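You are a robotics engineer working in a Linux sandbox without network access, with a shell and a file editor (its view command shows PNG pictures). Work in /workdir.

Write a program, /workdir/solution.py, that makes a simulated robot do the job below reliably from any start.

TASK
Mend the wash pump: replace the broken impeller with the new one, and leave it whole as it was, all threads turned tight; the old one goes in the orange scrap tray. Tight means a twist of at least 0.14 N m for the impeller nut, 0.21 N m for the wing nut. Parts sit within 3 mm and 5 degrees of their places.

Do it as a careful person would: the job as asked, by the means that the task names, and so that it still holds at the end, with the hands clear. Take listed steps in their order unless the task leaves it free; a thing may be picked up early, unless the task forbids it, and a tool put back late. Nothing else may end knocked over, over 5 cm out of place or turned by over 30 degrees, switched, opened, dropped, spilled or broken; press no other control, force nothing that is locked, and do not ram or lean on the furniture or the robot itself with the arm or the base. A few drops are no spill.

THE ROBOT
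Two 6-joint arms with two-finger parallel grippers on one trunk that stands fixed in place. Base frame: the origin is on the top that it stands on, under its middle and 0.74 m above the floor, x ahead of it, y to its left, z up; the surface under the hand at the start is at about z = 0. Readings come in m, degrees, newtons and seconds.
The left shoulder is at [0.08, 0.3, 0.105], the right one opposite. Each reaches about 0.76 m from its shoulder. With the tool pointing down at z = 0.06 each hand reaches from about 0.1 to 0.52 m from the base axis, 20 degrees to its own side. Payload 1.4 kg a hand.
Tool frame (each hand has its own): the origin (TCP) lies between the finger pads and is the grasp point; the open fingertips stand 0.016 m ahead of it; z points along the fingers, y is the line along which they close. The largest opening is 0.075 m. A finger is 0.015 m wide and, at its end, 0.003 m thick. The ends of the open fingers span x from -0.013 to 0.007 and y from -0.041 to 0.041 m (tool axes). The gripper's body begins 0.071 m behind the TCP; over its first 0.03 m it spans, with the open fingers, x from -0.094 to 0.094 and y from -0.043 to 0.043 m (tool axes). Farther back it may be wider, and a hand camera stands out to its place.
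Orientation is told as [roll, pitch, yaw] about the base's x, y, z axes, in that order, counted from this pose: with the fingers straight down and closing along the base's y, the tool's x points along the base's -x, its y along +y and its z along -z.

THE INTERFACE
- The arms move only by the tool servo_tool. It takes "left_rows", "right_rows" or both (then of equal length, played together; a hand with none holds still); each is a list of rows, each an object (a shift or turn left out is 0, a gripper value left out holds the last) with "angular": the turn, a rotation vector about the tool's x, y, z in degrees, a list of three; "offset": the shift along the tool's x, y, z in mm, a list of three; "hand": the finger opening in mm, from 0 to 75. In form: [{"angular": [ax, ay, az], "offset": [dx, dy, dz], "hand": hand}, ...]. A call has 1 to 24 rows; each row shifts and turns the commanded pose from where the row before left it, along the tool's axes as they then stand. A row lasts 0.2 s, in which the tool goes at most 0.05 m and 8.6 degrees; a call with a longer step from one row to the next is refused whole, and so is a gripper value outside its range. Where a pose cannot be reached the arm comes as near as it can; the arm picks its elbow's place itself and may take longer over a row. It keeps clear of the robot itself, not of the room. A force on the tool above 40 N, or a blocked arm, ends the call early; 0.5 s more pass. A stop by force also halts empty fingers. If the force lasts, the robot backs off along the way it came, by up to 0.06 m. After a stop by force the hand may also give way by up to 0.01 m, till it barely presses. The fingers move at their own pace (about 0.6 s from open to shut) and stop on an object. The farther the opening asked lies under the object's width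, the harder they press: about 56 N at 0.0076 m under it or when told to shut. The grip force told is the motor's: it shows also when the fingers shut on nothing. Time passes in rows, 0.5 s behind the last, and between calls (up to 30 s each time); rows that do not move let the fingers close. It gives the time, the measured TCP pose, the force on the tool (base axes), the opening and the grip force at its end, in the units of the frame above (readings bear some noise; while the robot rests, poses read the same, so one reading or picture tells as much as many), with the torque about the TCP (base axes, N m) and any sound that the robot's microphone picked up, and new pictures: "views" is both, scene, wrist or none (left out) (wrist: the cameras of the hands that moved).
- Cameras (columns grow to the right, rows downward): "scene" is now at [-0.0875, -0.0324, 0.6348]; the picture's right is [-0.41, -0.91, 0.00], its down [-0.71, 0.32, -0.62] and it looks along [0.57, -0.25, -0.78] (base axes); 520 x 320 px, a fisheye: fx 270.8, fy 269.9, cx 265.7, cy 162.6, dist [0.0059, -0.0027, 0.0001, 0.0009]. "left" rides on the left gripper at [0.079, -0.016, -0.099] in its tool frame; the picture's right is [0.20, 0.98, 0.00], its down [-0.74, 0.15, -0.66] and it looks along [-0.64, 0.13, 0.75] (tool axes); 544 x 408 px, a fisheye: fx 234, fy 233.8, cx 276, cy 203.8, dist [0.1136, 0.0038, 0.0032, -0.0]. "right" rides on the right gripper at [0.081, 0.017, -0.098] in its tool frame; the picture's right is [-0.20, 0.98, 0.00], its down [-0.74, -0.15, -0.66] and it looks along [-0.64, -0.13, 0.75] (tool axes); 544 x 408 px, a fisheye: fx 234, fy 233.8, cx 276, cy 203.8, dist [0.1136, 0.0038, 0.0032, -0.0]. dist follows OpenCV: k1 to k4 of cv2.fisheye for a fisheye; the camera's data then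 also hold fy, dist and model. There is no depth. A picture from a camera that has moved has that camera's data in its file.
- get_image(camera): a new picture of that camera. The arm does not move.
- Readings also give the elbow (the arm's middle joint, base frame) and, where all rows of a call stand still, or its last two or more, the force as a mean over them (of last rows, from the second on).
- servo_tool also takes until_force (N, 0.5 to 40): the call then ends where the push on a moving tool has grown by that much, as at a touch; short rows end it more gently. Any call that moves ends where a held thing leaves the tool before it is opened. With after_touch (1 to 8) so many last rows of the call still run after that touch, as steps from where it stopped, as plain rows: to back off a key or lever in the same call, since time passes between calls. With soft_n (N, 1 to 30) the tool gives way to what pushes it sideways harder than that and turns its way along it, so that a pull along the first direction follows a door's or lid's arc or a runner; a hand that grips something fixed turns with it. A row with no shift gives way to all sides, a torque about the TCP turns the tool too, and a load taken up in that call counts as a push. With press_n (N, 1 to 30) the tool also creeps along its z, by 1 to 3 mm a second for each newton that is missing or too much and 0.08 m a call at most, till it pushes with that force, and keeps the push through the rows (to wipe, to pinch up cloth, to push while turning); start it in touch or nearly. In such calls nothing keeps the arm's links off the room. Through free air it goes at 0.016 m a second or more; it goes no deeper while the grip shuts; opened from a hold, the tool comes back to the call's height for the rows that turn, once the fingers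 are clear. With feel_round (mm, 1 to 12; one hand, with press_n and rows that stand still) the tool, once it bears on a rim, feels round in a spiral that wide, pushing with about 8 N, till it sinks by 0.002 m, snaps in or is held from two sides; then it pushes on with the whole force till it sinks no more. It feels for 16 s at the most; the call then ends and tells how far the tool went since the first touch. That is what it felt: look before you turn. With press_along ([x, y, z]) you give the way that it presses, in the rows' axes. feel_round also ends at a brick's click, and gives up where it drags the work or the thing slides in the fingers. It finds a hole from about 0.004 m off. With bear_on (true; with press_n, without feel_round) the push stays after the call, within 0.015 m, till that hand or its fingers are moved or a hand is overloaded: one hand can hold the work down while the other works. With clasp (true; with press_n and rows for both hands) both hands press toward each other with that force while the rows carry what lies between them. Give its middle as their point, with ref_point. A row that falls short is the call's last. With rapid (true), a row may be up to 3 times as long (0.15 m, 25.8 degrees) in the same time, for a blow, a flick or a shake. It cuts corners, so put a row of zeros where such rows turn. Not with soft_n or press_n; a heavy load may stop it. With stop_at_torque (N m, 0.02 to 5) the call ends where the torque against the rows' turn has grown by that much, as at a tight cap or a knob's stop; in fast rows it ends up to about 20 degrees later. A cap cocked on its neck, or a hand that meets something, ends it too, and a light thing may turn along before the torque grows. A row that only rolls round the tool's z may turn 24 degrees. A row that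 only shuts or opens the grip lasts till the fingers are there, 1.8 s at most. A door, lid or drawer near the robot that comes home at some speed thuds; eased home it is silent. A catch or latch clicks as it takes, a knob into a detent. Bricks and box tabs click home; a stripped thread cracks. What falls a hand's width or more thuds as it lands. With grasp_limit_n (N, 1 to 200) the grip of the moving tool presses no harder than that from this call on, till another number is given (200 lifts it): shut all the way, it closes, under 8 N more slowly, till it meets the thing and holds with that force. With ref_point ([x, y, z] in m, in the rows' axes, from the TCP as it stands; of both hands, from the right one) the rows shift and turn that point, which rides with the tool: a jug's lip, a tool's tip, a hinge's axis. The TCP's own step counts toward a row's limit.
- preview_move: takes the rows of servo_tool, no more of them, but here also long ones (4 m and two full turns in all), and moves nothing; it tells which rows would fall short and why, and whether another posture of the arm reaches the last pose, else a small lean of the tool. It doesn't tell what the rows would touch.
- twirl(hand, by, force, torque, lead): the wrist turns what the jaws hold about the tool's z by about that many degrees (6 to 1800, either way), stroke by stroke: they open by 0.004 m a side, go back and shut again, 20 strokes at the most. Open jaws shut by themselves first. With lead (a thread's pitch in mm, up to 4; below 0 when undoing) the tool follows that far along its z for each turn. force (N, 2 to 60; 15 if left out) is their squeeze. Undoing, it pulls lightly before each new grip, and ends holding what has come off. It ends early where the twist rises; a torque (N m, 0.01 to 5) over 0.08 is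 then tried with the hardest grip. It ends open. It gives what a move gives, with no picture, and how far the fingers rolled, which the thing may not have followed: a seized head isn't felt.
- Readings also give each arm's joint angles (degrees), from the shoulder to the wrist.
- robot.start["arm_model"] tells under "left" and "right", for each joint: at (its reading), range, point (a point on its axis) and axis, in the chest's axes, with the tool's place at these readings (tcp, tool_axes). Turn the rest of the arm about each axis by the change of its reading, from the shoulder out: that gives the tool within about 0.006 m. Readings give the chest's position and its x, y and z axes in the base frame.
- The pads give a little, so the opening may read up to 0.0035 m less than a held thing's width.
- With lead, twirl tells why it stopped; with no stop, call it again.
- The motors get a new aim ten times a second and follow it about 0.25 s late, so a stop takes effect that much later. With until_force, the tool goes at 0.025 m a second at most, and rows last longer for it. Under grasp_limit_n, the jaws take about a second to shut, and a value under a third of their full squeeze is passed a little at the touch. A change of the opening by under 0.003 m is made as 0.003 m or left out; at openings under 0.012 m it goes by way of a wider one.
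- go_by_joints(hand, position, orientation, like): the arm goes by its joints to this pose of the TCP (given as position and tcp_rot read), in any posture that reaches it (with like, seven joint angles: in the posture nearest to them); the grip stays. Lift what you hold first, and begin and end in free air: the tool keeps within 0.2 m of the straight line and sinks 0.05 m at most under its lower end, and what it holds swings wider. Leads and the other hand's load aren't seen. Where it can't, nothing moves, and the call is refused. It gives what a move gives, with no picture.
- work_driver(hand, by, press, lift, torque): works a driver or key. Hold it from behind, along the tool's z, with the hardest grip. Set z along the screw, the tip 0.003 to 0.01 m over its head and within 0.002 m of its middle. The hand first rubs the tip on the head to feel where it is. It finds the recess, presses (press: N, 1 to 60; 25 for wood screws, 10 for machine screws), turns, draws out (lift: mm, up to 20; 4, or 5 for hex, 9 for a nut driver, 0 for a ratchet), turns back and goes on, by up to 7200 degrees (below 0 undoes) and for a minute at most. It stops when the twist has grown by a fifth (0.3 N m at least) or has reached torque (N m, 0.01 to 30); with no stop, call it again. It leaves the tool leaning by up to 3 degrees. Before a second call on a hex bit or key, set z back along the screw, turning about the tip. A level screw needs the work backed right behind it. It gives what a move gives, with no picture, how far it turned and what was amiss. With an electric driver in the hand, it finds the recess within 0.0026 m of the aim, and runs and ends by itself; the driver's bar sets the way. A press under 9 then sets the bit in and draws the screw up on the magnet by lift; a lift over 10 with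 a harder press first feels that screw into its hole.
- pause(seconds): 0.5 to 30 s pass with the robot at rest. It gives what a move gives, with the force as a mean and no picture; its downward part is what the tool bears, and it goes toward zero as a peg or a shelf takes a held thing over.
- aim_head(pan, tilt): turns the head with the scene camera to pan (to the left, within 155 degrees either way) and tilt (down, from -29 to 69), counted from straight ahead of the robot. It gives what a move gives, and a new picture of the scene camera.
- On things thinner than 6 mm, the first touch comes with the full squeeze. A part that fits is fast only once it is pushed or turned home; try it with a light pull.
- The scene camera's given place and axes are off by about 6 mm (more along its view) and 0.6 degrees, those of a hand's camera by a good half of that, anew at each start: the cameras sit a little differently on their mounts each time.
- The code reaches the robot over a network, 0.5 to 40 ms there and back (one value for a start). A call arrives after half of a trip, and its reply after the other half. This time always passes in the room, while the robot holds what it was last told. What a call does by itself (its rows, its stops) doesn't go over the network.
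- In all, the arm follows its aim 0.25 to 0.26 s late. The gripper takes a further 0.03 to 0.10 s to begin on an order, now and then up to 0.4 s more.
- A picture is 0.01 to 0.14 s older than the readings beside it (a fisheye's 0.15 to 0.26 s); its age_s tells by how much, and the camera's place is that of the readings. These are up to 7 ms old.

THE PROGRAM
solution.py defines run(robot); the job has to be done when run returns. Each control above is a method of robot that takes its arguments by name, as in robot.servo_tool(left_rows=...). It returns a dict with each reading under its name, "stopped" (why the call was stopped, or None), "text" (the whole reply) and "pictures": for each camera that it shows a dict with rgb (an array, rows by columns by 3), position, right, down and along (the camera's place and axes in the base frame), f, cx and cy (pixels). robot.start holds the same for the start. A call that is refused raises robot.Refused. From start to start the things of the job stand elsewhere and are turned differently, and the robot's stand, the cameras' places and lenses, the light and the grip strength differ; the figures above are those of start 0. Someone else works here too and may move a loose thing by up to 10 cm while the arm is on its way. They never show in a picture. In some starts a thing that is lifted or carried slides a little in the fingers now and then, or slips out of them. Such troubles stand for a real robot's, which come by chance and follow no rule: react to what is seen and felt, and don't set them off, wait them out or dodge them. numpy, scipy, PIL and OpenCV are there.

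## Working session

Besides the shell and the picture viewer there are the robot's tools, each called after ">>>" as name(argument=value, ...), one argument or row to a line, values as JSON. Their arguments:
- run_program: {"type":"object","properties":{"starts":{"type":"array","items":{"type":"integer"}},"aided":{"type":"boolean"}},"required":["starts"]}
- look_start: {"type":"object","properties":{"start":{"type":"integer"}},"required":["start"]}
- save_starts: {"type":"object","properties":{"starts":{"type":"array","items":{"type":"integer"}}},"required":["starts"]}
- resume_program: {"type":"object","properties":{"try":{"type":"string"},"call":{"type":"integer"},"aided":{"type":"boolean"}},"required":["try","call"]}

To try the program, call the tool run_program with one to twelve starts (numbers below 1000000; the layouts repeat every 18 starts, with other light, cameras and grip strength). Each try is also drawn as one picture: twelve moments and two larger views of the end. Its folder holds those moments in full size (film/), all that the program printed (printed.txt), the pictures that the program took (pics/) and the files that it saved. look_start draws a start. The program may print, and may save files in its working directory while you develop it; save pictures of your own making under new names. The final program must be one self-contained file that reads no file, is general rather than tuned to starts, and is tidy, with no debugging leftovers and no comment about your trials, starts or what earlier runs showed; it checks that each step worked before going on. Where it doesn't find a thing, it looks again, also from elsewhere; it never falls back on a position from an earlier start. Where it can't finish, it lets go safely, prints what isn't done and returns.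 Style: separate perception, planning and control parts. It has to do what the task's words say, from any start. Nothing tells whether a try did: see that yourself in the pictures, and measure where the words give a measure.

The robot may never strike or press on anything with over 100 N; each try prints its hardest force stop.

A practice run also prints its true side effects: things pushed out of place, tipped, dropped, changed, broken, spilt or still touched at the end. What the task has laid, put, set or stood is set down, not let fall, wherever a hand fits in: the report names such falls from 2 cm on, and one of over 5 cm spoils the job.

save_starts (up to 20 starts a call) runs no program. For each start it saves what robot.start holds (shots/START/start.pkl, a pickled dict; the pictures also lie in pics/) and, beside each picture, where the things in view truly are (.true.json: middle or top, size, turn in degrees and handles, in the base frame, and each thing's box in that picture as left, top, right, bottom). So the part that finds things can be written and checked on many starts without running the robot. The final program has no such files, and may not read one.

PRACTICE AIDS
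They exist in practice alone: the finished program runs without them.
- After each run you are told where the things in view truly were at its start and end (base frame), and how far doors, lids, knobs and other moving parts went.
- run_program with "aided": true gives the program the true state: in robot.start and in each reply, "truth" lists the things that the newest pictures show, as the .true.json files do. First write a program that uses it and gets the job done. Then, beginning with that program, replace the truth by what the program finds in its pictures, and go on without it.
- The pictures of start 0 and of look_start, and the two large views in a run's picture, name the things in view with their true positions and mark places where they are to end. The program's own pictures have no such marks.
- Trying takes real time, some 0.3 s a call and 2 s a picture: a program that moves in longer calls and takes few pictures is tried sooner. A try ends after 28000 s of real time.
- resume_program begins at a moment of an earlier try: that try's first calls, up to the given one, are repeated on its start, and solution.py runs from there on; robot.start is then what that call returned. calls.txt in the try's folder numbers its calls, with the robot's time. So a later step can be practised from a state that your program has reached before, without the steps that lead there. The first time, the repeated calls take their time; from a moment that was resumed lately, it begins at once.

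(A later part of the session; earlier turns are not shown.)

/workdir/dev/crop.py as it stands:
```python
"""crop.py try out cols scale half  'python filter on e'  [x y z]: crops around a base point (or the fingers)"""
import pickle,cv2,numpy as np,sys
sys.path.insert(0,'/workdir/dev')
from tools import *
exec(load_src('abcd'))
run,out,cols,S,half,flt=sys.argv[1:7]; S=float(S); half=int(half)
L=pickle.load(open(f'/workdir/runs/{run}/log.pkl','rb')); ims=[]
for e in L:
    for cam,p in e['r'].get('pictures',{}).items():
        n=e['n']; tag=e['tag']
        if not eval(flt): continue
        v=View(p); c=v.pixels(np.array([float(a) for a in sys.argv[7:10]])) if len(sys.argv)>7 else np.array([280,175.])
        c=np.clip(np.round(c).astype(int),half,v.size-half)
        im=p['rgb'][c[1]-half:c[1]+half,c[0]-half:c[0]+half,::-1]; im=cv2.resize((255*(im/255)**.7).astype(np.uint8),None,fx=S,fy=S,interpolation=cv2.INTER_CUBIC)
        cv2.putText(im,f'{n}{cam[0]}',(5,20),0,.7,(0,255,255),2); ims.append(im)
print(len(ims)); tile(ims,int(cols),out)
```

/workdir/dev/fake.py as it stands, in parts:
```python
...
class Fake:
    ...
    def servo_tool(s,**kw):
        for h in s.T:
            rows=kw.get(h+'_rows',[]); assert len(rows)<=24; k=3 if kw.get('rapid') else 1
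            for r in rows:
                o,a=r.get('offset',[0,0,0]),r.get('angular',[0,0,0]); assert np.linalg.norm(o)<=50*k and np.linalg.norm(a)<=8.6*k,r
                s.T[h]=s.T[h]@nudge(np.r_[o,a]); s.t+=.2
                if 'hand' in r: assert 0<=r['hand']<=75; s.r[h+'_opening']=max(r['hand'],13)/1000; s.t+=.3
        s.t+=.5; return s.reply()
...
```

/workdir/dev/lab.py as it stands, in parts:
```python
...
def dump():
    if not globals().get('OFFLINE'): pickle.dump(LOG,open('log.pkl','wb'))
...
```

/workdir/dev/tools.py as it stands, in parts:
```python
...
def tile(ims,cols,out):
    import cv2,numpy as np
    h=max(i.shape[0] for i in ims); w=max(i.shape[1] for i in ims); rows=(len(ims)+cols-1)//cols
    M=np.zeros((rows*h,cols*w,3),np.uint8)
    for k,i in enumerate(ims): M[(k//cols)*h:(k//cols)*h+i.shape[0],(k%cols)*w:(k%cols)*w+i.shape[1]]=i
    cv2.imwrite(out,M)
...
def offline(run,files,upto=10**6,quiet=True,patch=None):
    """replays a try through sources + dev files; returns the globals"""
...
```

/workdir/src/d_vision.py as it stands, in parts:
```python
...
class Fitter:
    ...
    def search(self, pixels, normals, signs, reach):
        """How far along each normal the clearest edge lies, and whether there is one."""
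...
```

```bash
cd /workdir && grep -E "^[0-9]+ -?[0-9]+ " runs/010_start1/printed.txt | python3 -c "
import sys,re
for l in sys.stdin:
    z,y=l.split()[:2]; m=re.search(r'\(row (\d+): ([^;]*)',l)
    print(z,y,(190-6*(int(m.group(1))-2),m.group(2)) if m else l[:100])"; python3 - <<'E'
import pickle,cv2,numpy as np,sys
sys.path.insert(0,'/workdir/dev')
from tools import *
ims=[]
for s in (1,12,14):
    L=pickle.load(open(f'/workdir/runs/010_start{s}/log.pkl','rb'))
    ims+=[e['r']['pictures']['scene']['rgb'][...,::-1] for e in L[1:4]]
tile(ims,3,'/workdir/v/a.png')
E
```

```text
25 0 (154, "the arm would meet the robot's body")
25 30 (148, "the arm would meet the robot's body")
25 60 (130, "the arm would meet the robot's body")
25 90 (142, "the arm would meet the robot's body")
25 120 (148, "the arm would meet the robot's body")
25 -45 (94, "the arm would meet the robot's body")
25 -90 (124, "the arm would meet the robot's body")
65 0 (136, "the arm would meet the robot's body")
65 30 (130, "the arm would meet the robot's body")
65 60 (118, "the arm would meet the robot's body")
65 90 (118, "the arm would meet the robot's body")
65 120 (142, "the arm would meet the robot's body")
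65 -45 (94, "the arm would meet the robot's body")
65 -90 (124, "the arm would meet the robot's body")
110 0 (88, "the arm would meet the robot's body")
110 30 (82, "the arm would meet the robot's body")
110 60 (100, "the arm would meet the robot's body")
110 90 (106, "the arm would meet the robot's body")
110 120 (112, "the arm would meet the robot's body")
110 -45 (94, "the arm would meet the robot's body")
110 -90 (106, "the arm would meet the robot's body")
```

View /workdir/v/a.png

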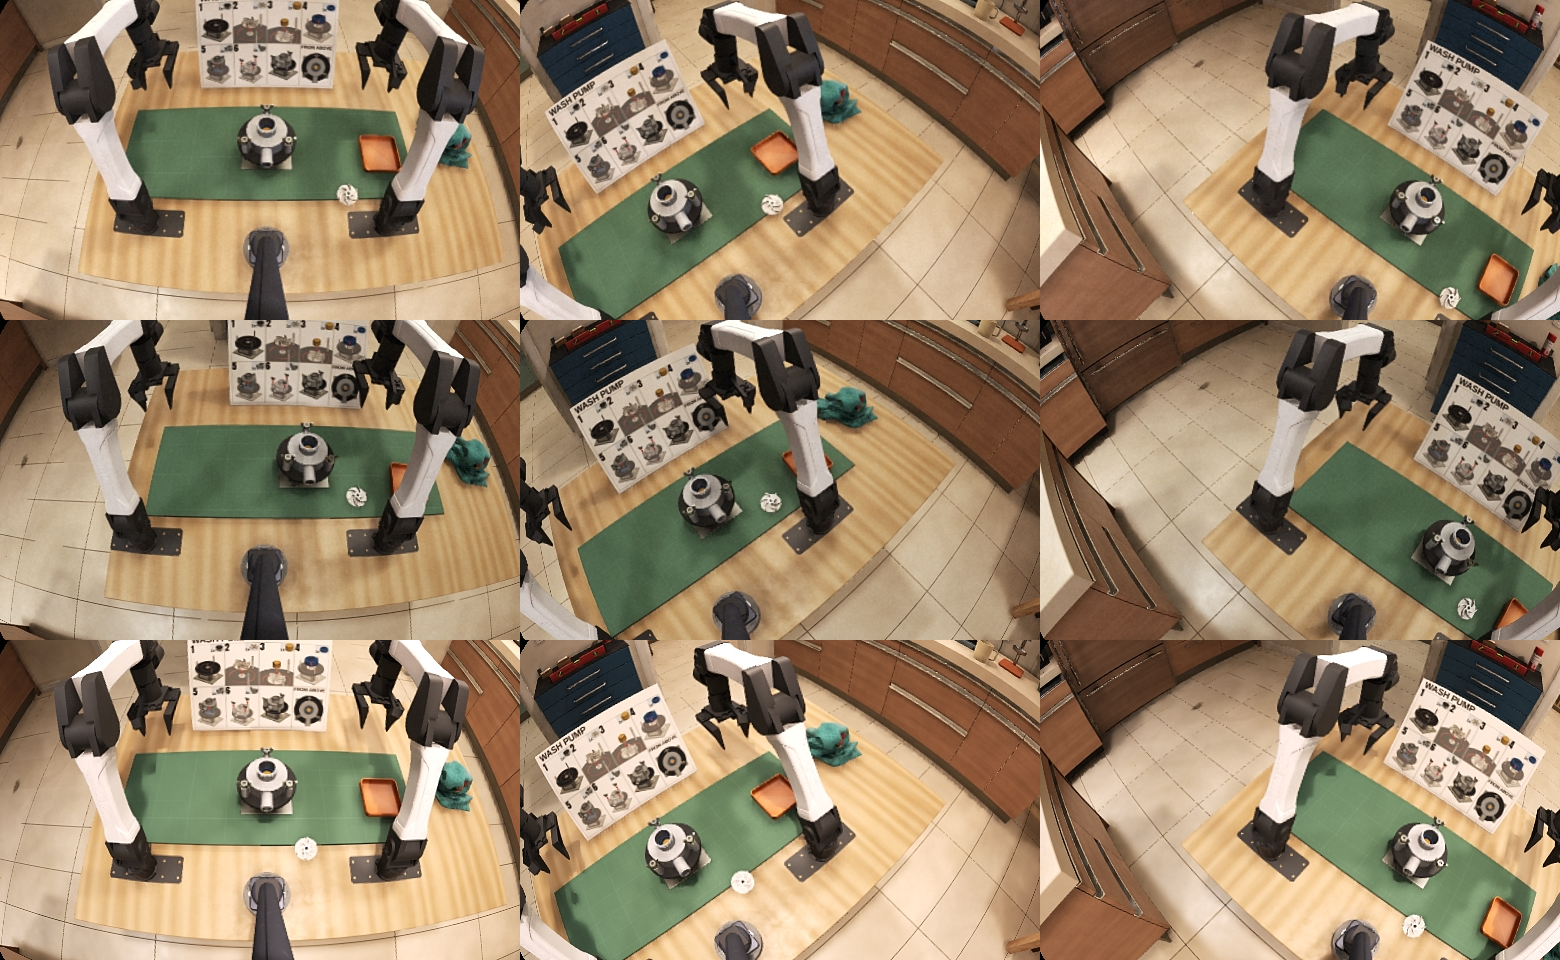

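```bash
cd /workdir && ls runs/008_start5/film | head -20; python3 - <<'E'
import pickle,cv2,numpy as np,sys,glob
sys.path.insert(0,'/workdir/dev')
from tools import *
F=sorted(glob.glob('/workdir/runs/008_start5/film/*'))
ims=[]
for f in [F[1],F[5],F[7],F[8],F[9]]:
    im=cv2.imread(f); print(f,im.shape); h,w=im.shape[:2]
    ims.append(cv2.resize((255*(im[:int(h*.55),int(w*.1):int(w*.65)]/255)**.6).astype(np.uint8),(640,400),interpolation=cv2.INTER_CUBIC))
L=pickle.load(open(f'/workdir/runs/010_start14/log.pkl','rb'))
im=L[1]['r']['pictures']['scene']['rgb'][0:100,320:480,::-1]
ims.append(cv2.resize((255*(im/255)**.5).astype(np.uint8),(640,400),interpolation=cv2.INTER_CUBIC))
tile(ims,3,'/workdir/v/a.png')
E
```

```text
00_0s.png
01_25s.png
02_51s.png
03_79s.png
04_108s.png
05_137s.png
06_178s.png
07_227s.png
08_282s.png
09_374s.png
10_447s.png
11_534s.png
/workdir/runs/008_start5/film/01_25s.png (400, 640, 3)
/workdir/runs/008_start5/film/05_137s.png (400, 640, 3)
/workdir/runs/008_start5/film/07_227s.png (400, 640, 3)
/workdir/runs/008_start5/film/08_282s.png (400, 640, 3)
/workdir/runs/008_start5/film/09_374s.png (400, 640, 3)
```

View /workdir/v/a.png

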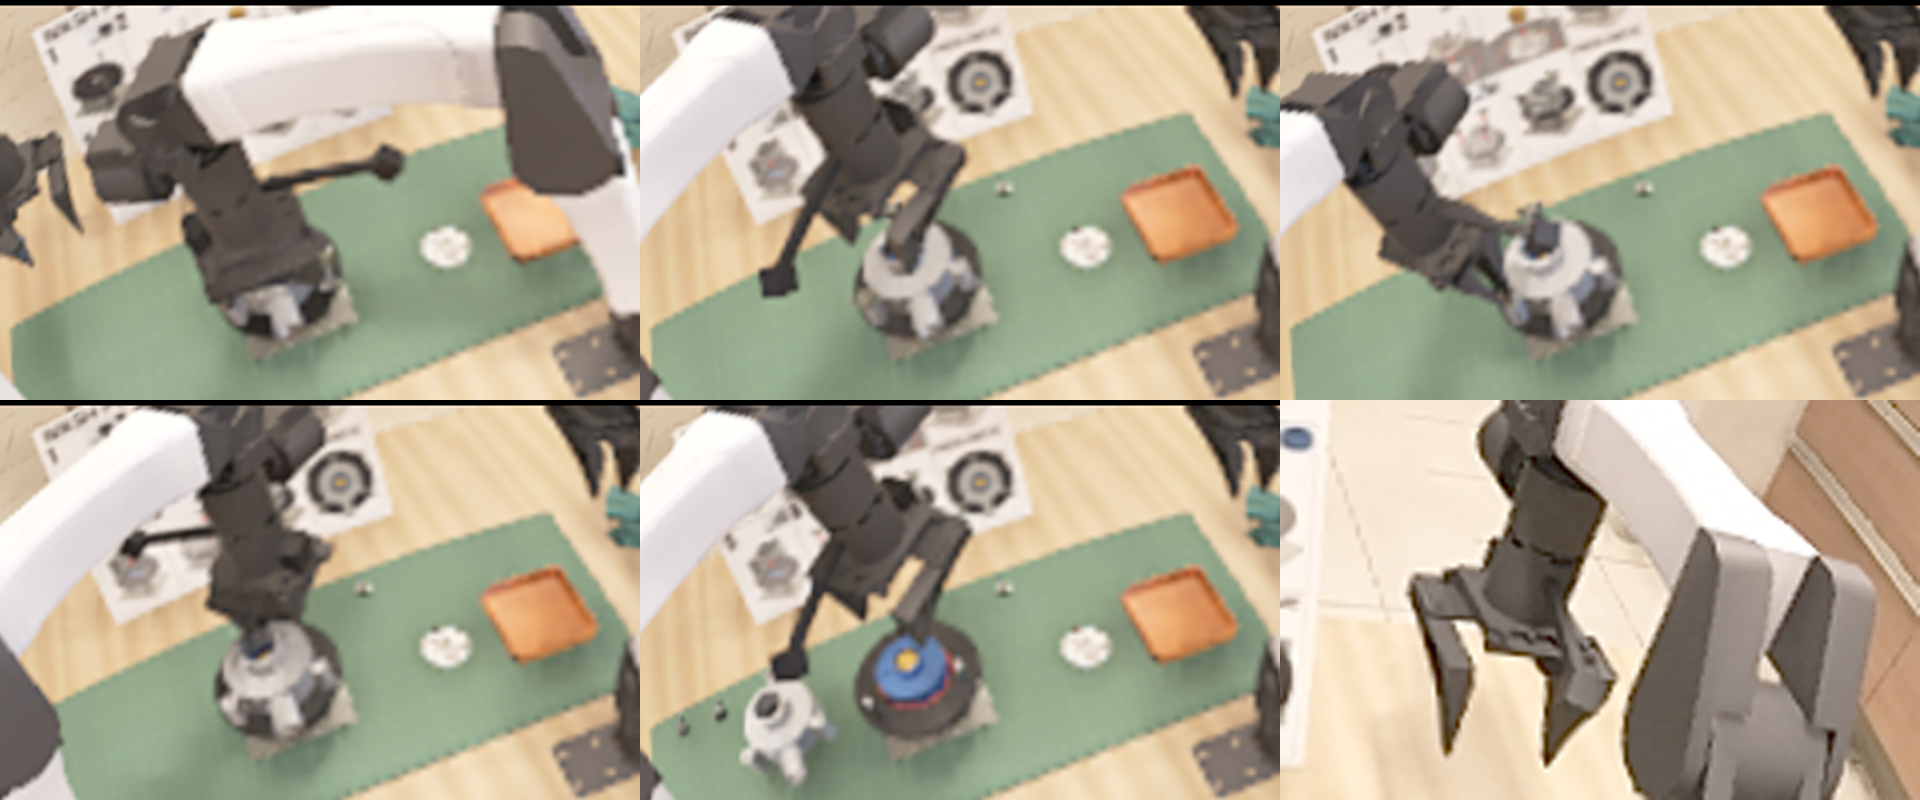

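```bash
cd /workdir && python3 dev/crop.py 007_start5 v/a.png 4 3 80 "tag=='ring' and n%4<2" 260 50 95; python3 dev/crop.py 008_start5 v/b.png 4 3 80 "n in (244,246,250,252,255,258,260)"
```

```text
6
6
```

View /workdir/v/a.png

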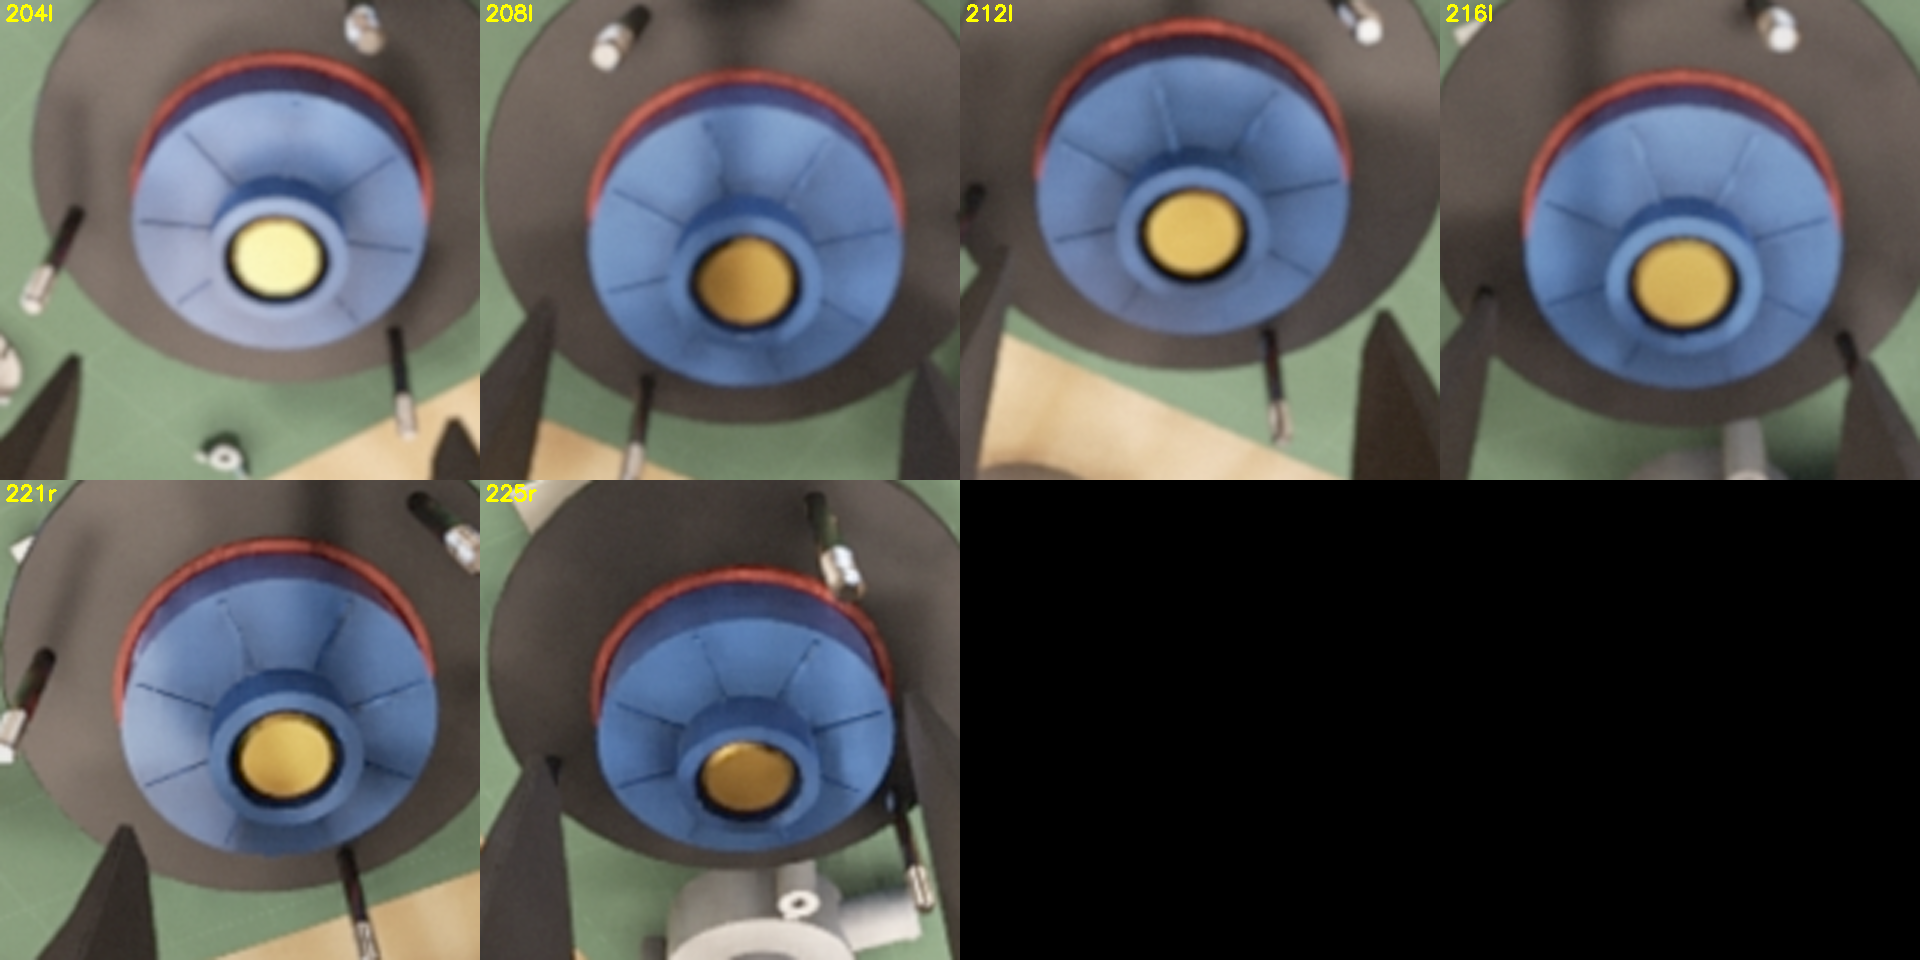

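```bash
cd /workdir && cat > /tmp/collect.py <<'E'
import sys; sys.path.insert(0,'/workdir/dev')
from tools import *
import numpy as np
out=[]
for run,f in [('007_start0','dev/t6.py'),('007_start1','dev/t6.py'),('008_start5','dev/t7.py'),('009_start5','dev/t8.py')]:
    try: G=offline(run,['dev/lab.py',f])
    except Exception as e:
        print(run,'ended',repr(e)); import traceback; tb=e.__traceback__
        while tb.tb_next and 'SEEN' not in tb.tb_frame.f_globals: tb=tb.tb_next
        G=tb.tb_frame.f_globals
    L=pickle.load(open(f'/workdir/runs/{run}/log.pkl','rb'))
    for s in G['SEEN']:
        if run=='009_start5' and s['n']<=234: continue
        out.append(dict(run=run,n=s['n'],tag=s['tag'],side=s['side'],pic=L[s['n']]['r']['pictures'][s['side']],T=s['T'],cov=s['cov'],name=s['name'],sup=s['fit'].support,
           opening=[e['r'][s['side']+'_opening'] for e in L[:s['n']] if s['side']+'_opening' in e['r']][-1]*1000,truth=L[s['n']]['r']['truth'],place=s['view'].place,
           screen=[(type(x).__name__,x.__dict__) for x in s['screen'].solids]))
pickle.dump(out,open('/workdir/dev/seen.pkl','wb'))
for o in out: print(o['run'],o['n'],o['tag'],o['name'][:9],round(o['sup'],2),end=' | ')
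E
python3 /tmp/collect.py
```

```text
007_start0 ended Trouble('the left arm cannot reach there')
007_start1 ended Trouble('the left arm cannot reach there')
007_start0 9  wash pump 0.84 | 007_start0 11  wash pump 0.83 | 007_start0 13  wash pump 0.83 | 007_start0 15  wash pump 0.81 | 007_start0 17  wash pump 0.83 | 007_start0 19  wash pump 0.76 | 007_start0 21  wash pump 0.73 | 007_start0 24  wash pump 0.81 | 007_start0 31  wash pump 0.82 | 007_start0 38  wash pump 0.85 | 007_start0 47  wash pump 0.85 | 007_start0 68  wash pump 0.78 | 007_start0 70  wash pump 0.75 | 007_start0 75  wash pump 0.72 | 007_start0 82  wash pump 0.71 | 007_start0 89  wash pump 0.73 | 007_start0 98  wash pump 0.76 | 007_start0 127  wash pump 0.79 | 007_start0 129  wash pump 0.72 | 007_start0 131  wash pump 0.78 | 007_start0 133  wash pump 0.8 | 007_start0 135  wash pump 0.79 | 007_start0 137  wash pump 0.75 | 007_start0 139  wash pump 0.72 | 007_start0 145  wash pump 0.72 | 007_start0 152  wash pump 0.72 | 007_start0 159  wash pump 0.73 | 007_start1 9  wash pump 0.77 | 007_start1 11  wash pump 0.8 | 007_start1 13  wash pump 0.77 | 007_start1 15  wash pump 0.73 | 007_start1 17  wash pump 0.74 | 007_start1 19  wash pump 0.68 | 007_start1 21  wash pump 0.67 | 007_start1 25  wash pump 0.74 | 007_start1 32  wash pump 0.75 | 007_start1 39  wash pump 0.74 | 007_start1 70  wash pump 0.76 | 007_start1 72  wash pump 0.77 | 007_start1 74  wash pump 0.77 | 007_start1 76  wash pump 0.82 | 007_start1 78  wash pump 0.77 | 007_start1 80  wash pump 0.74 | 007_start1 82  wash pump 0.67 | 007_start1 86  wash pump 0.69 | 007_start1 93  wash pump 0.72 | 007_start1 100  wash pump 0.73 | 007_start1 122  wash pump 0.7 | 007_start1 124  wash pump 0.62 | 008_start5 9  wash pump 0.81 | 008_start5 11  wash pump 0.85 | 008_start5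 13  wash pump 0.8 | 008_start5 15  wash pump 0.75 | 008_start5 17  wash pump 0.76 | 008_start5 19  wash pump 0.77 | 008_start5 21  wash pump 0.74 | 008_start5 25  wash pump 0.77 | 008_start5 32  wash pump 0.79 | 008_start5 39  wash pump 0.76 | 008_start5 72  wash pump 0.77 | 008_start5 74  wash pump 0.77 | 008_start5 76  wash pump 0.76 | 008_start5 78  wash pump 0.81 | 008_start5 80  wash pump 0.77 | 008_start5 82  wash pump 0.72 | 008_start5 84  wash pump 0.67 | 008_start5 91  wash pump 0.67 | 008_start5 98  wash pump 0.66 | 008_start5 105  wash pump 0.68 | 008_start5 129  wash pump 0.72 | 008_start5 131  wash pump 0.7 | 008_start5 137  wash pump 0.61 | 008_start5 143  wash pump 0.61 | 008_start5 150  wash pump 0.63 | 008_start5 173  wash pump 0.78 | 008_start5 175  wash pump 0.75 | 008_start5 184  pump hous 0.76 | 008_start5 186  pump hous 0.73 | 008_start5 188  pump hous 0.74 | 008_start5 190  pump hous 0.72 | 008_start5 204 ring wash pump 0.84 | 008_start5 206 ring wash pump 0.81 | 008_start5 208 ring wash pump 0.83 | 008_start5 210 ring wash pump 0.72 | 008_start5 212 ring wash pump 0.85 | 008_start5 216 ring wash pump 0.88 | 008_start5 219 ring wash pump 0.87 | 008_start5 221 ring wash pump 0.84 | 008_start5 223 ring wash pump 0.9 | 008_start5 225 ring wash pump 0.77 | 008_start5 227 ring wash pump 0.91 | 008_start5 231 ring wash pump 0.84 | 008_start5 236  wash pump 0.81 | 008_start5 238  wash pump 0.78 | 008_start5 246  guide rin 0.71 | 008_start5 248  guide rin 0.71 | 008_start5 250  guide rin 0.59 | 008_start5 262 open wash pump 0.79 | 008_start5 264 open wash pump 0.76 | 008_start5 266 open wash pump 0.8 | 008_start5 268 open wash pump 0.69 | 008_start5 270 open wash pump 0.77 | 008_start5 274 open wash pump 0.85 | 009_start5 236  wash pump 0.82 | 009_start5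 238  wash pump 0.78 | 009_start5 245  guide rin 0.73 | 009_start5 247  guide rin 0.71 | 009_start5 249  guide rin 0.62 | 009_start5 264  wash pump 0.81 | 009_start5 266  wash pump 0.82 | 009_start5 285  wash pump 0.81 | 009_start5 298  impeller  0.14 | 009_start5 312 shaft wash pump 0.68 | 009_start5 314 shaft wash pump 0.82 | 009_start5 316 shaft wash pump 0.77 | 009_start5 319 shaft wash pump 0.75 | 009_start5 323 shaft wash pump 0.71 | 009_start5 325  wash pump 0.83 | 009_start5 327  wash pump 0.7 | 009_start5 335  broken im 0.57 | 009_start5 338  broken im 0.45 | 009_start5 341  broken im 0.44 | 009_start5 344  broken im 0.46 | 009_start5 347  broken im 0.56 | 009_start5 362 bare wash pump 0.79 | 009_start5 364 bare wash pump 0.73 | 009_start5 366 bare wash pump 0.8 | 009_start5 369 bare wash pump 0.75 | 009_start5 372 bare wash pump 0.73 | 
```

```bash
cd /workdir; ls; ls src dev runs; wc -l src/* dev/*.py; cat mk.sh
```

```text
__pycache__
dev
kin.py
mk.sh
montage.py
pics
runs
shots
solution.py
src
start0
v
dev:
base0.py
crop.py
fake.py
lab.py
seen.pkl
t1.py
t2.py
t3.py
t4.py
t5.py
t6.py
t7.py
t8.py
t9.py
tools.py
vis0.py

runs:
002_start0
003_start0
003_start1
003_start5
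004_start1
005_start1
006_start1
007_start0
007_start1
007_start5
008_start5
009_start5
010_start1
010_start12
010_start14
010_start15
010_start3
010_start6

src:
a_geometry.py
b_shapes.py
c_parts.py
d_vision.py
e_belief.py
f_planning.py
g_hand.py
  117 src/a_geometry.py
  138 src/b_shapes.py
   72 src/c_parts.py
  175 src/d_vision.py
  204 src/e_belief.py
   85 src/f_planning.py
  129 src/g_hand.py
   35 dev/base0.py
   16 dev/crop.py
   34 dev/fake.py
   81 dev/lab.py
   24 dev/t1.py
   26 dev/t2.py
   20 dev/t3.py
   25 dev/t4.py
   37 dev/t5.py
  108 dev/t6.py
  132 dev/t7.py
  165 dev/t8.py
   14 dev/t9.py
   59 dev/tools.py
   56 dev/vis0.py
 1752 total
#!/bin/bash
# dev build: sources + given dev files
cd /workdir; cat src/*.py "$@" > solution.py; python3 -m py_compile solution.py && wc -l solution.py
```

```bash
cd /workdir; cat src/a_geometry.py src/b_shapes.py src/c_parts.py
```

```text
from functools import lru_cache

import cv2
import numpy as np
from scipy.optimize import least_squares
from scipy.spatial import ConvexHull
from scipy.spatial.transform import Rotation

# ======================================================================================
# Geometry. Lengths are mm, angles degrees, poses 4 x 4 matrices.
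# ======================================================================================

UP = np.array([0.0, 0.0, 1.0])
TOOL_DOWN = np.diag([-1.0, 1.0, -1.0])


def turn(vector):
    return cv2.Rodrigues(np.radians(np.asarray(vector, float)))[0]


def turn_vector(matrix):
    return Rotation.from_matrix(matrix).as_rotvec(degrees=True)


def squared(matrix):
    """The rotation nearest to a matrix of rounded axes."""
    left, _, right = np.linalg.svd(matrix)
    return left @ right


def pose(position=(0, 0, 0), axes=np.eye(3)):
    result = np.eye(4)
    result[:3, :3], result[:3, 3] = axes, position
    return result


def upright(x, y, z, yaw=0.0):
    return pose((x, y, z), turn((0, 0, yaw)))


def inverse(T):
    return pose(-T[:3, :3].T @ T[:3, 3], T[:3, :3].T)


def carry(T, points):
    return np.asarray(points, float) @ T[:3, :3].T + T[:3, 3]


def nudge(step):
    """The pose that shifts by step[:3] and turns by step[3:]."""
    return pose(step[:3], turn(step[3:6]))


def step_of(T):
    return np.r_[T[:3, 3], turn_vector(T[:3, :3])]


def shifted(T, shift):
    return pose(shift) @ T


def turned(T, vector, about):
    """T turned by a rotation vector about a point, both in the outer frame."""
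    axes = turn(vector)
    return pose(about - axes @ about, axes) @ T


def between(A, B, share):
    """The pose so far along the straight way from A to B."""
    swing = turn_vector(A[:3, :3].T @ B[:3, :3])
    return pose(A[:3, 3] + share * (B[:3, 3] - A[:3, 3]), A[:3, :3] @ turn(share * swing))


def gap(A, B):
    """The distance and the angle between two poses."""
    step = step_of(inverse(A) @ B)
    return np.linalg.norm(step[:3]), np.linalg.norm(step[3:])


def adjoint(T):
    """Maps a small step in the inner frame of T to the same step in its outer frame."""
    result = np.zeros((6, 6))
    result[:3, :3] = result[3:, 3:] = T[:3, :3]
    result[:3, 3:] = np.radians(np.cross(T[:3, 3], T[:3, :3].T).T)
    return result


def spread(sigmas, frame=np.eye(4)):
    """The covariance, in the outer frame, of independent errors in the axes of `frame`."""
    scaled = adjoint(frame) * np.asarray(sigmas, float)
    return scaled @ scaled.T


def heading(vector):
    return np.degrees(np.arctan2(vector[1], vector[0]))


def direction(angle):
    return np.array([np.cos(np.radians(angle)), np.sin(np.radians(angle)), 0.0])


def yaw_of(T):
    return heading(T[:3, 0])


def tilt_of(T):
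    return np.degrees(np.arccos(np.clip(T[2, 2], -1, 1)))


def wrap(angle, period=360.0):
    return (angle + period / 2) % period - period / 2


def flat_distance(a, b):
    return np.hypot(a[0] - b[0], a[1] - b[1])


# ======================================================================================
# Perception: shapes. A shape has edges to be looked for and solids that hide edges.
# ======================================================================================

class Tube:
    """A round solid along the z of `frame`, with or without a bore."""

    def __init__(self, frame, radius, low, high, bore=0.0):
        self.frame, self.radius, self.low, self.high, self.bore = frame, radius, low, high, bore

    def moved(self, T):
        return Tube(T @ self.frame, self.radius, self.low, self.high, self.bore)

    def hides(self, points, eye):
        back = inverse(self.frame)
        start = carry(back, points)
        ray = carry(back, eye) - start
        length = np.linalg.norm(ray, axis=1)
        ray /= length[:, None]
        rise = np.where(np.abs(ray[:, 2]) < 1e-9, 1e-9, ray[:, 2])
        ends = (self.low - start[:, 2]) / rise, (self.high - start[:, 2]) / rise
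        near, far = np.maximum(np.minimum(*ends), 0), np.minimum(np.maximum(*ends), length)
        a = (ray[:, :2] ** 2).sum(1) + 1e-12
        b = (start[:, :2] * ray[:, :2]).sum(1)
        c = (start[:, :2] ** 2).sum(1)

        def inside(radius):
            root = np.sqrt(np.maximum(b * b - a * (c - radius ** 2), 0))
            return np.maximum(np.minimum((root - b) / a, far) - np.maximum((-root - b) / a, near), 0)

        return inside(self.radius - 0.15) - (inside(self.bore + 0.15) if self.bore else 0) > 0.3

    def distance(self, points):
        local = carry(inverse(self.frame), points)
        radial = np.hypot(local[:, 0], local[:, 1])
        out = np.maximum(radial - self.radius, self.bore - radial if self.bore else -np.inf)
        over = np.maximum(local[:, 2] - self.high, self.low - local[:, 2])
        return np.hypot(np.maximum(out, 0), np.maximum(over, 0)) + np.minimum(np.maximum(out, over), 0)


class Block:
    """A convex solid, given by its faces as rows of outward normal and offset."""

    def __init__(self, faces):
        self.faces = faces

    @classmethod
    def around(cls, corners, margin=0.0):
        return cls(np.unique(ConvexHull(corners).equations.round(6), axis=0) - [0, 0, 0, margin])

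    def moved(self, T):
        return Block(self.faces @ inverse(T))

    def hides(self, points, eye):
        start = points @ self.faces[:, :3].T + self.faces[:, 3] + 0.15
        rate = (eye - points) @ self.faces[:, :3].T
        rate = np.where(np.abs(rate) < 1e-9, 1e-9, rate)
        cross = -start / rate
        near = np.where(rate < 0, cross, 0).max(1)
        far = np.where(rate > 0, cross, 1).min(1)
        return (far - near) * np.linalg.norm(eye - points, axis=1) > 0.3

    def distance(self, points):
        return (points @ self.faces[:, :3].T + self.faces[:, 3]).max(1)


def box_corners(xs, ys, zs):
    return np.array([(x, y, z) for x in xs for y in ys for z in zs], float)


class Shape:
    """Edge points carry a sign: +1 if their left side (a ring's inside) is the brighter."""

    def __init__(self):
        self.edges = np.zeros((0, 7))
        self.barrels, self.solids = [], []

    def _append(self, points, tangents, sign):
        tangents = np.broadcast_to(tangents, points.shape)
        self.edges = np.vstack([self.edges, np.c_[points, tangents, np.full(len(points), sign)]])
        return self

    def ring(self, radius, z, count, sign=0, frame=np.eye(4)):
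        angles = np.linspace(0, 2 * np.pi, count, endpoint=False)
        cos, sin, flat = np.cos(angles), np.sin(angles), np.zeros(count)
        points = carry(frame, np.c_[radius * cos, radius * sin, flat + z])
        return self._append(points, np.c_[-sin, cos, flat] @ frame[:3, :3].T, sign)

    def line(self, a, b, count, sign=0):
        a, b = np.asarray(a, float), np.asarray(b, float)
        points = a + (b - a) * ((np.arange(count) + 0.5) / count)[:, None]
        return self._append(points, (b - a) / np.linalg.norm(b - a), sign)

    def outline(self, corners, count, sign=0):
        for a, b in zip(corners, np.roll(corners, -1, axis=0)):
            self.line(a, b, count, sign)
        return self

    def tube(self, radius, low, high, count=0, bore=0.0, frame=np.eye(4)):
        """A round solid; with a count, its two flanks as seen are edges too."""
        self.solids.append(Tube(frame, radius, low, high, bore))
        if count:
            self.barrels.append((self.solids[-1], count))
        return self

    def block(self, corners, margin=0.0):
        self.solids.append(Block.around(corners, margin))
        return self

    def add(self, other, T=np.eye(4), edges=True):
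        self.solids += [solid.moved(T) for solid in other.solids]
        if edges:
            self._append(carry(T, other.edges[:, :3]), other.edges[:, 3:6] @ T[:3, :3].T, other.edges[:, 6])
            self.barrels += [(tube.moved(T), count) for tube, count in other.barrels]
        return self

    def edges_from(self, eye):
        rows = [self.edges]
        for tube, count in self.barrels:
            local = carry(inverse(tube.frame), eye)
            swing = np.degrees(np.arccos(min(tube.radius / max(np.hypot(*local[:2]), 1e-6), 1)))
            heights = tube.low + (tube.high - tube.low) * (np.arange(count) + 0.5) / count
            for side in (-1, 1):
                points = tube.radius * direction(heading(local) + side * swing) + heights[:, None] * UP
                axis = np.tile(tube.frame[:3, 2], (count, 1))
                rows.append(np.c_[carry(tube.frame, points), axis, np.zeros(count)])
        return np.vstack(rows)

    def hides(self, points, eye):
        hidden = np.zeros(len(points), bool)
        for solid in self.solids:
            hidden |= solid.hides(points, eye)
        return hidden

    def distance(self, points):
        return np.min([solid.distance(points) for solid in self.solids] + [np.full(len(points), 1e3)], axis=0)


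# ======================================================================================
# Perception: the shapes of the parts, each in a frame under the middle of its foot
# ======================================================================================

BOARD = 8.0           # the parts board's top, above the robot's base
PLATE = 66.0          # the motor plate's top, above the motor's foot
EAR = 36.0            # the top of the housing's ears, above its foot
STUD_TOP = 113.0
STUDS = [60.0 * direction(angle) for angle in (0, 125, -125)]


def motor_shape():
    shape = Shape().ring(72, PLATE, 90).ring(72, PLATE - 6.3, 60).tube(72, PLATE - 6.3, PLATE)
    shape.block(box_corners((-60, 60), (-60, 60), (0, 3))).block(box_corners((-40, 40), (-55, 55), (0, 60)))
    for stud in STUDS:
        shape.tube(3, PLATE, STUD_TOP, frame=pose(stud))
    return shape


def housing_shape():
    shape = Shape().ring(47.1, 36.4, 72).tube(47.1, 0, 36.4, 5)
    shape.ring(18.8, 60, 48, -1).tube(22, 36.4, 60, bore=18.8)
    spout = pose((0, 0, 18.4), turn((0, -90, 0)))
    shape.tube(13, 47, 74, 8, frame=spout).tube(14, 74, 82, frame=spout).ring(12.3, 82, 20, frame=spout)
    for stud in STUDS:
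        shape.tube(8.65, 0, EAR, 5, frame=pose(stud))
    return shape


def wing_nut_shape():
    shape = Shape().ring(7.5, 13.2, 20).ring(3.3, 13.2, 10, -1).tube(7.5, 0, 13.2)
    for side in (-1, 1):
        shape.block([(side * x, y, z) for x, z in ((7, 4), (7, 13), (12, 20), (16, 20), (16, 14)) for y in (-2, 2)])
    return shape


def finger_edges(opening, eye):
    """The edges of the two fingers that a hand camera at `eye` sees against the background."""
    shape = Shape()
    for side in (-1, 1):
        def at(z, width, x=None):
            return (5.39 + 0.0071 * (16 - z) if x is None else x), side * (opening / 2 + width), z

        if side * eye[1] > 0:
            outer = at(14, 3.02), at(-12.95, 7.32), at(-50, 22.03)
        else:
            outer = at(14, 2.69), at(-12.18, 7.62), at(-44, 21.21)
        shape.line(*outer[:2], 10).line(*outer[1:], 16).line(at(16, 0.8, 4.47), at(16, 1.2, 4.47), 2)
        if side * eye[1] < opening / 2 - 3:
            shape.line(at(4, 0.92, -20.5), at(-31, 0.92, -40.8), 20)
        elif side * eye[1] > opening / 2 + 3:
            shape.line(at(9, 0.92), at(-35, 0.92), 20)
    return shape


def gripper_pieces(opening):
    """The corners of convex pieces that together hold the gripper, in the tool's frame."""
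    knuckle = [(6, 0, -12), (6, 7.6, -12), (-31, 0, -12), (-31, 7.6, -12)]
    tip = [(x, width, 16) for x in (5.5, -13) for width in (0, 3)]
    root = [(7, 0, -66), (7, 25, -66), (7, 24, -50), (-75, 0, -60), (-75, 24, -60)]
    pieces = [np.array([(x, side * (opening / 2 + width), z) for x, width, z in knuckle + end], float)
              for side in (-1, 1) for end in (tip, root)]
    return pieces + [box_corners((-94, 8), (-52, 52), (-58, -150)), box_corners((8, 98), (-38, 38), (-82, -135))]


def gripper_screen(opening, margin=1.5):
    shape = Shape()
    for piece in gripper_pieces(opening)[:-1]:
        shape.block(piece, margin)
    return shape
```

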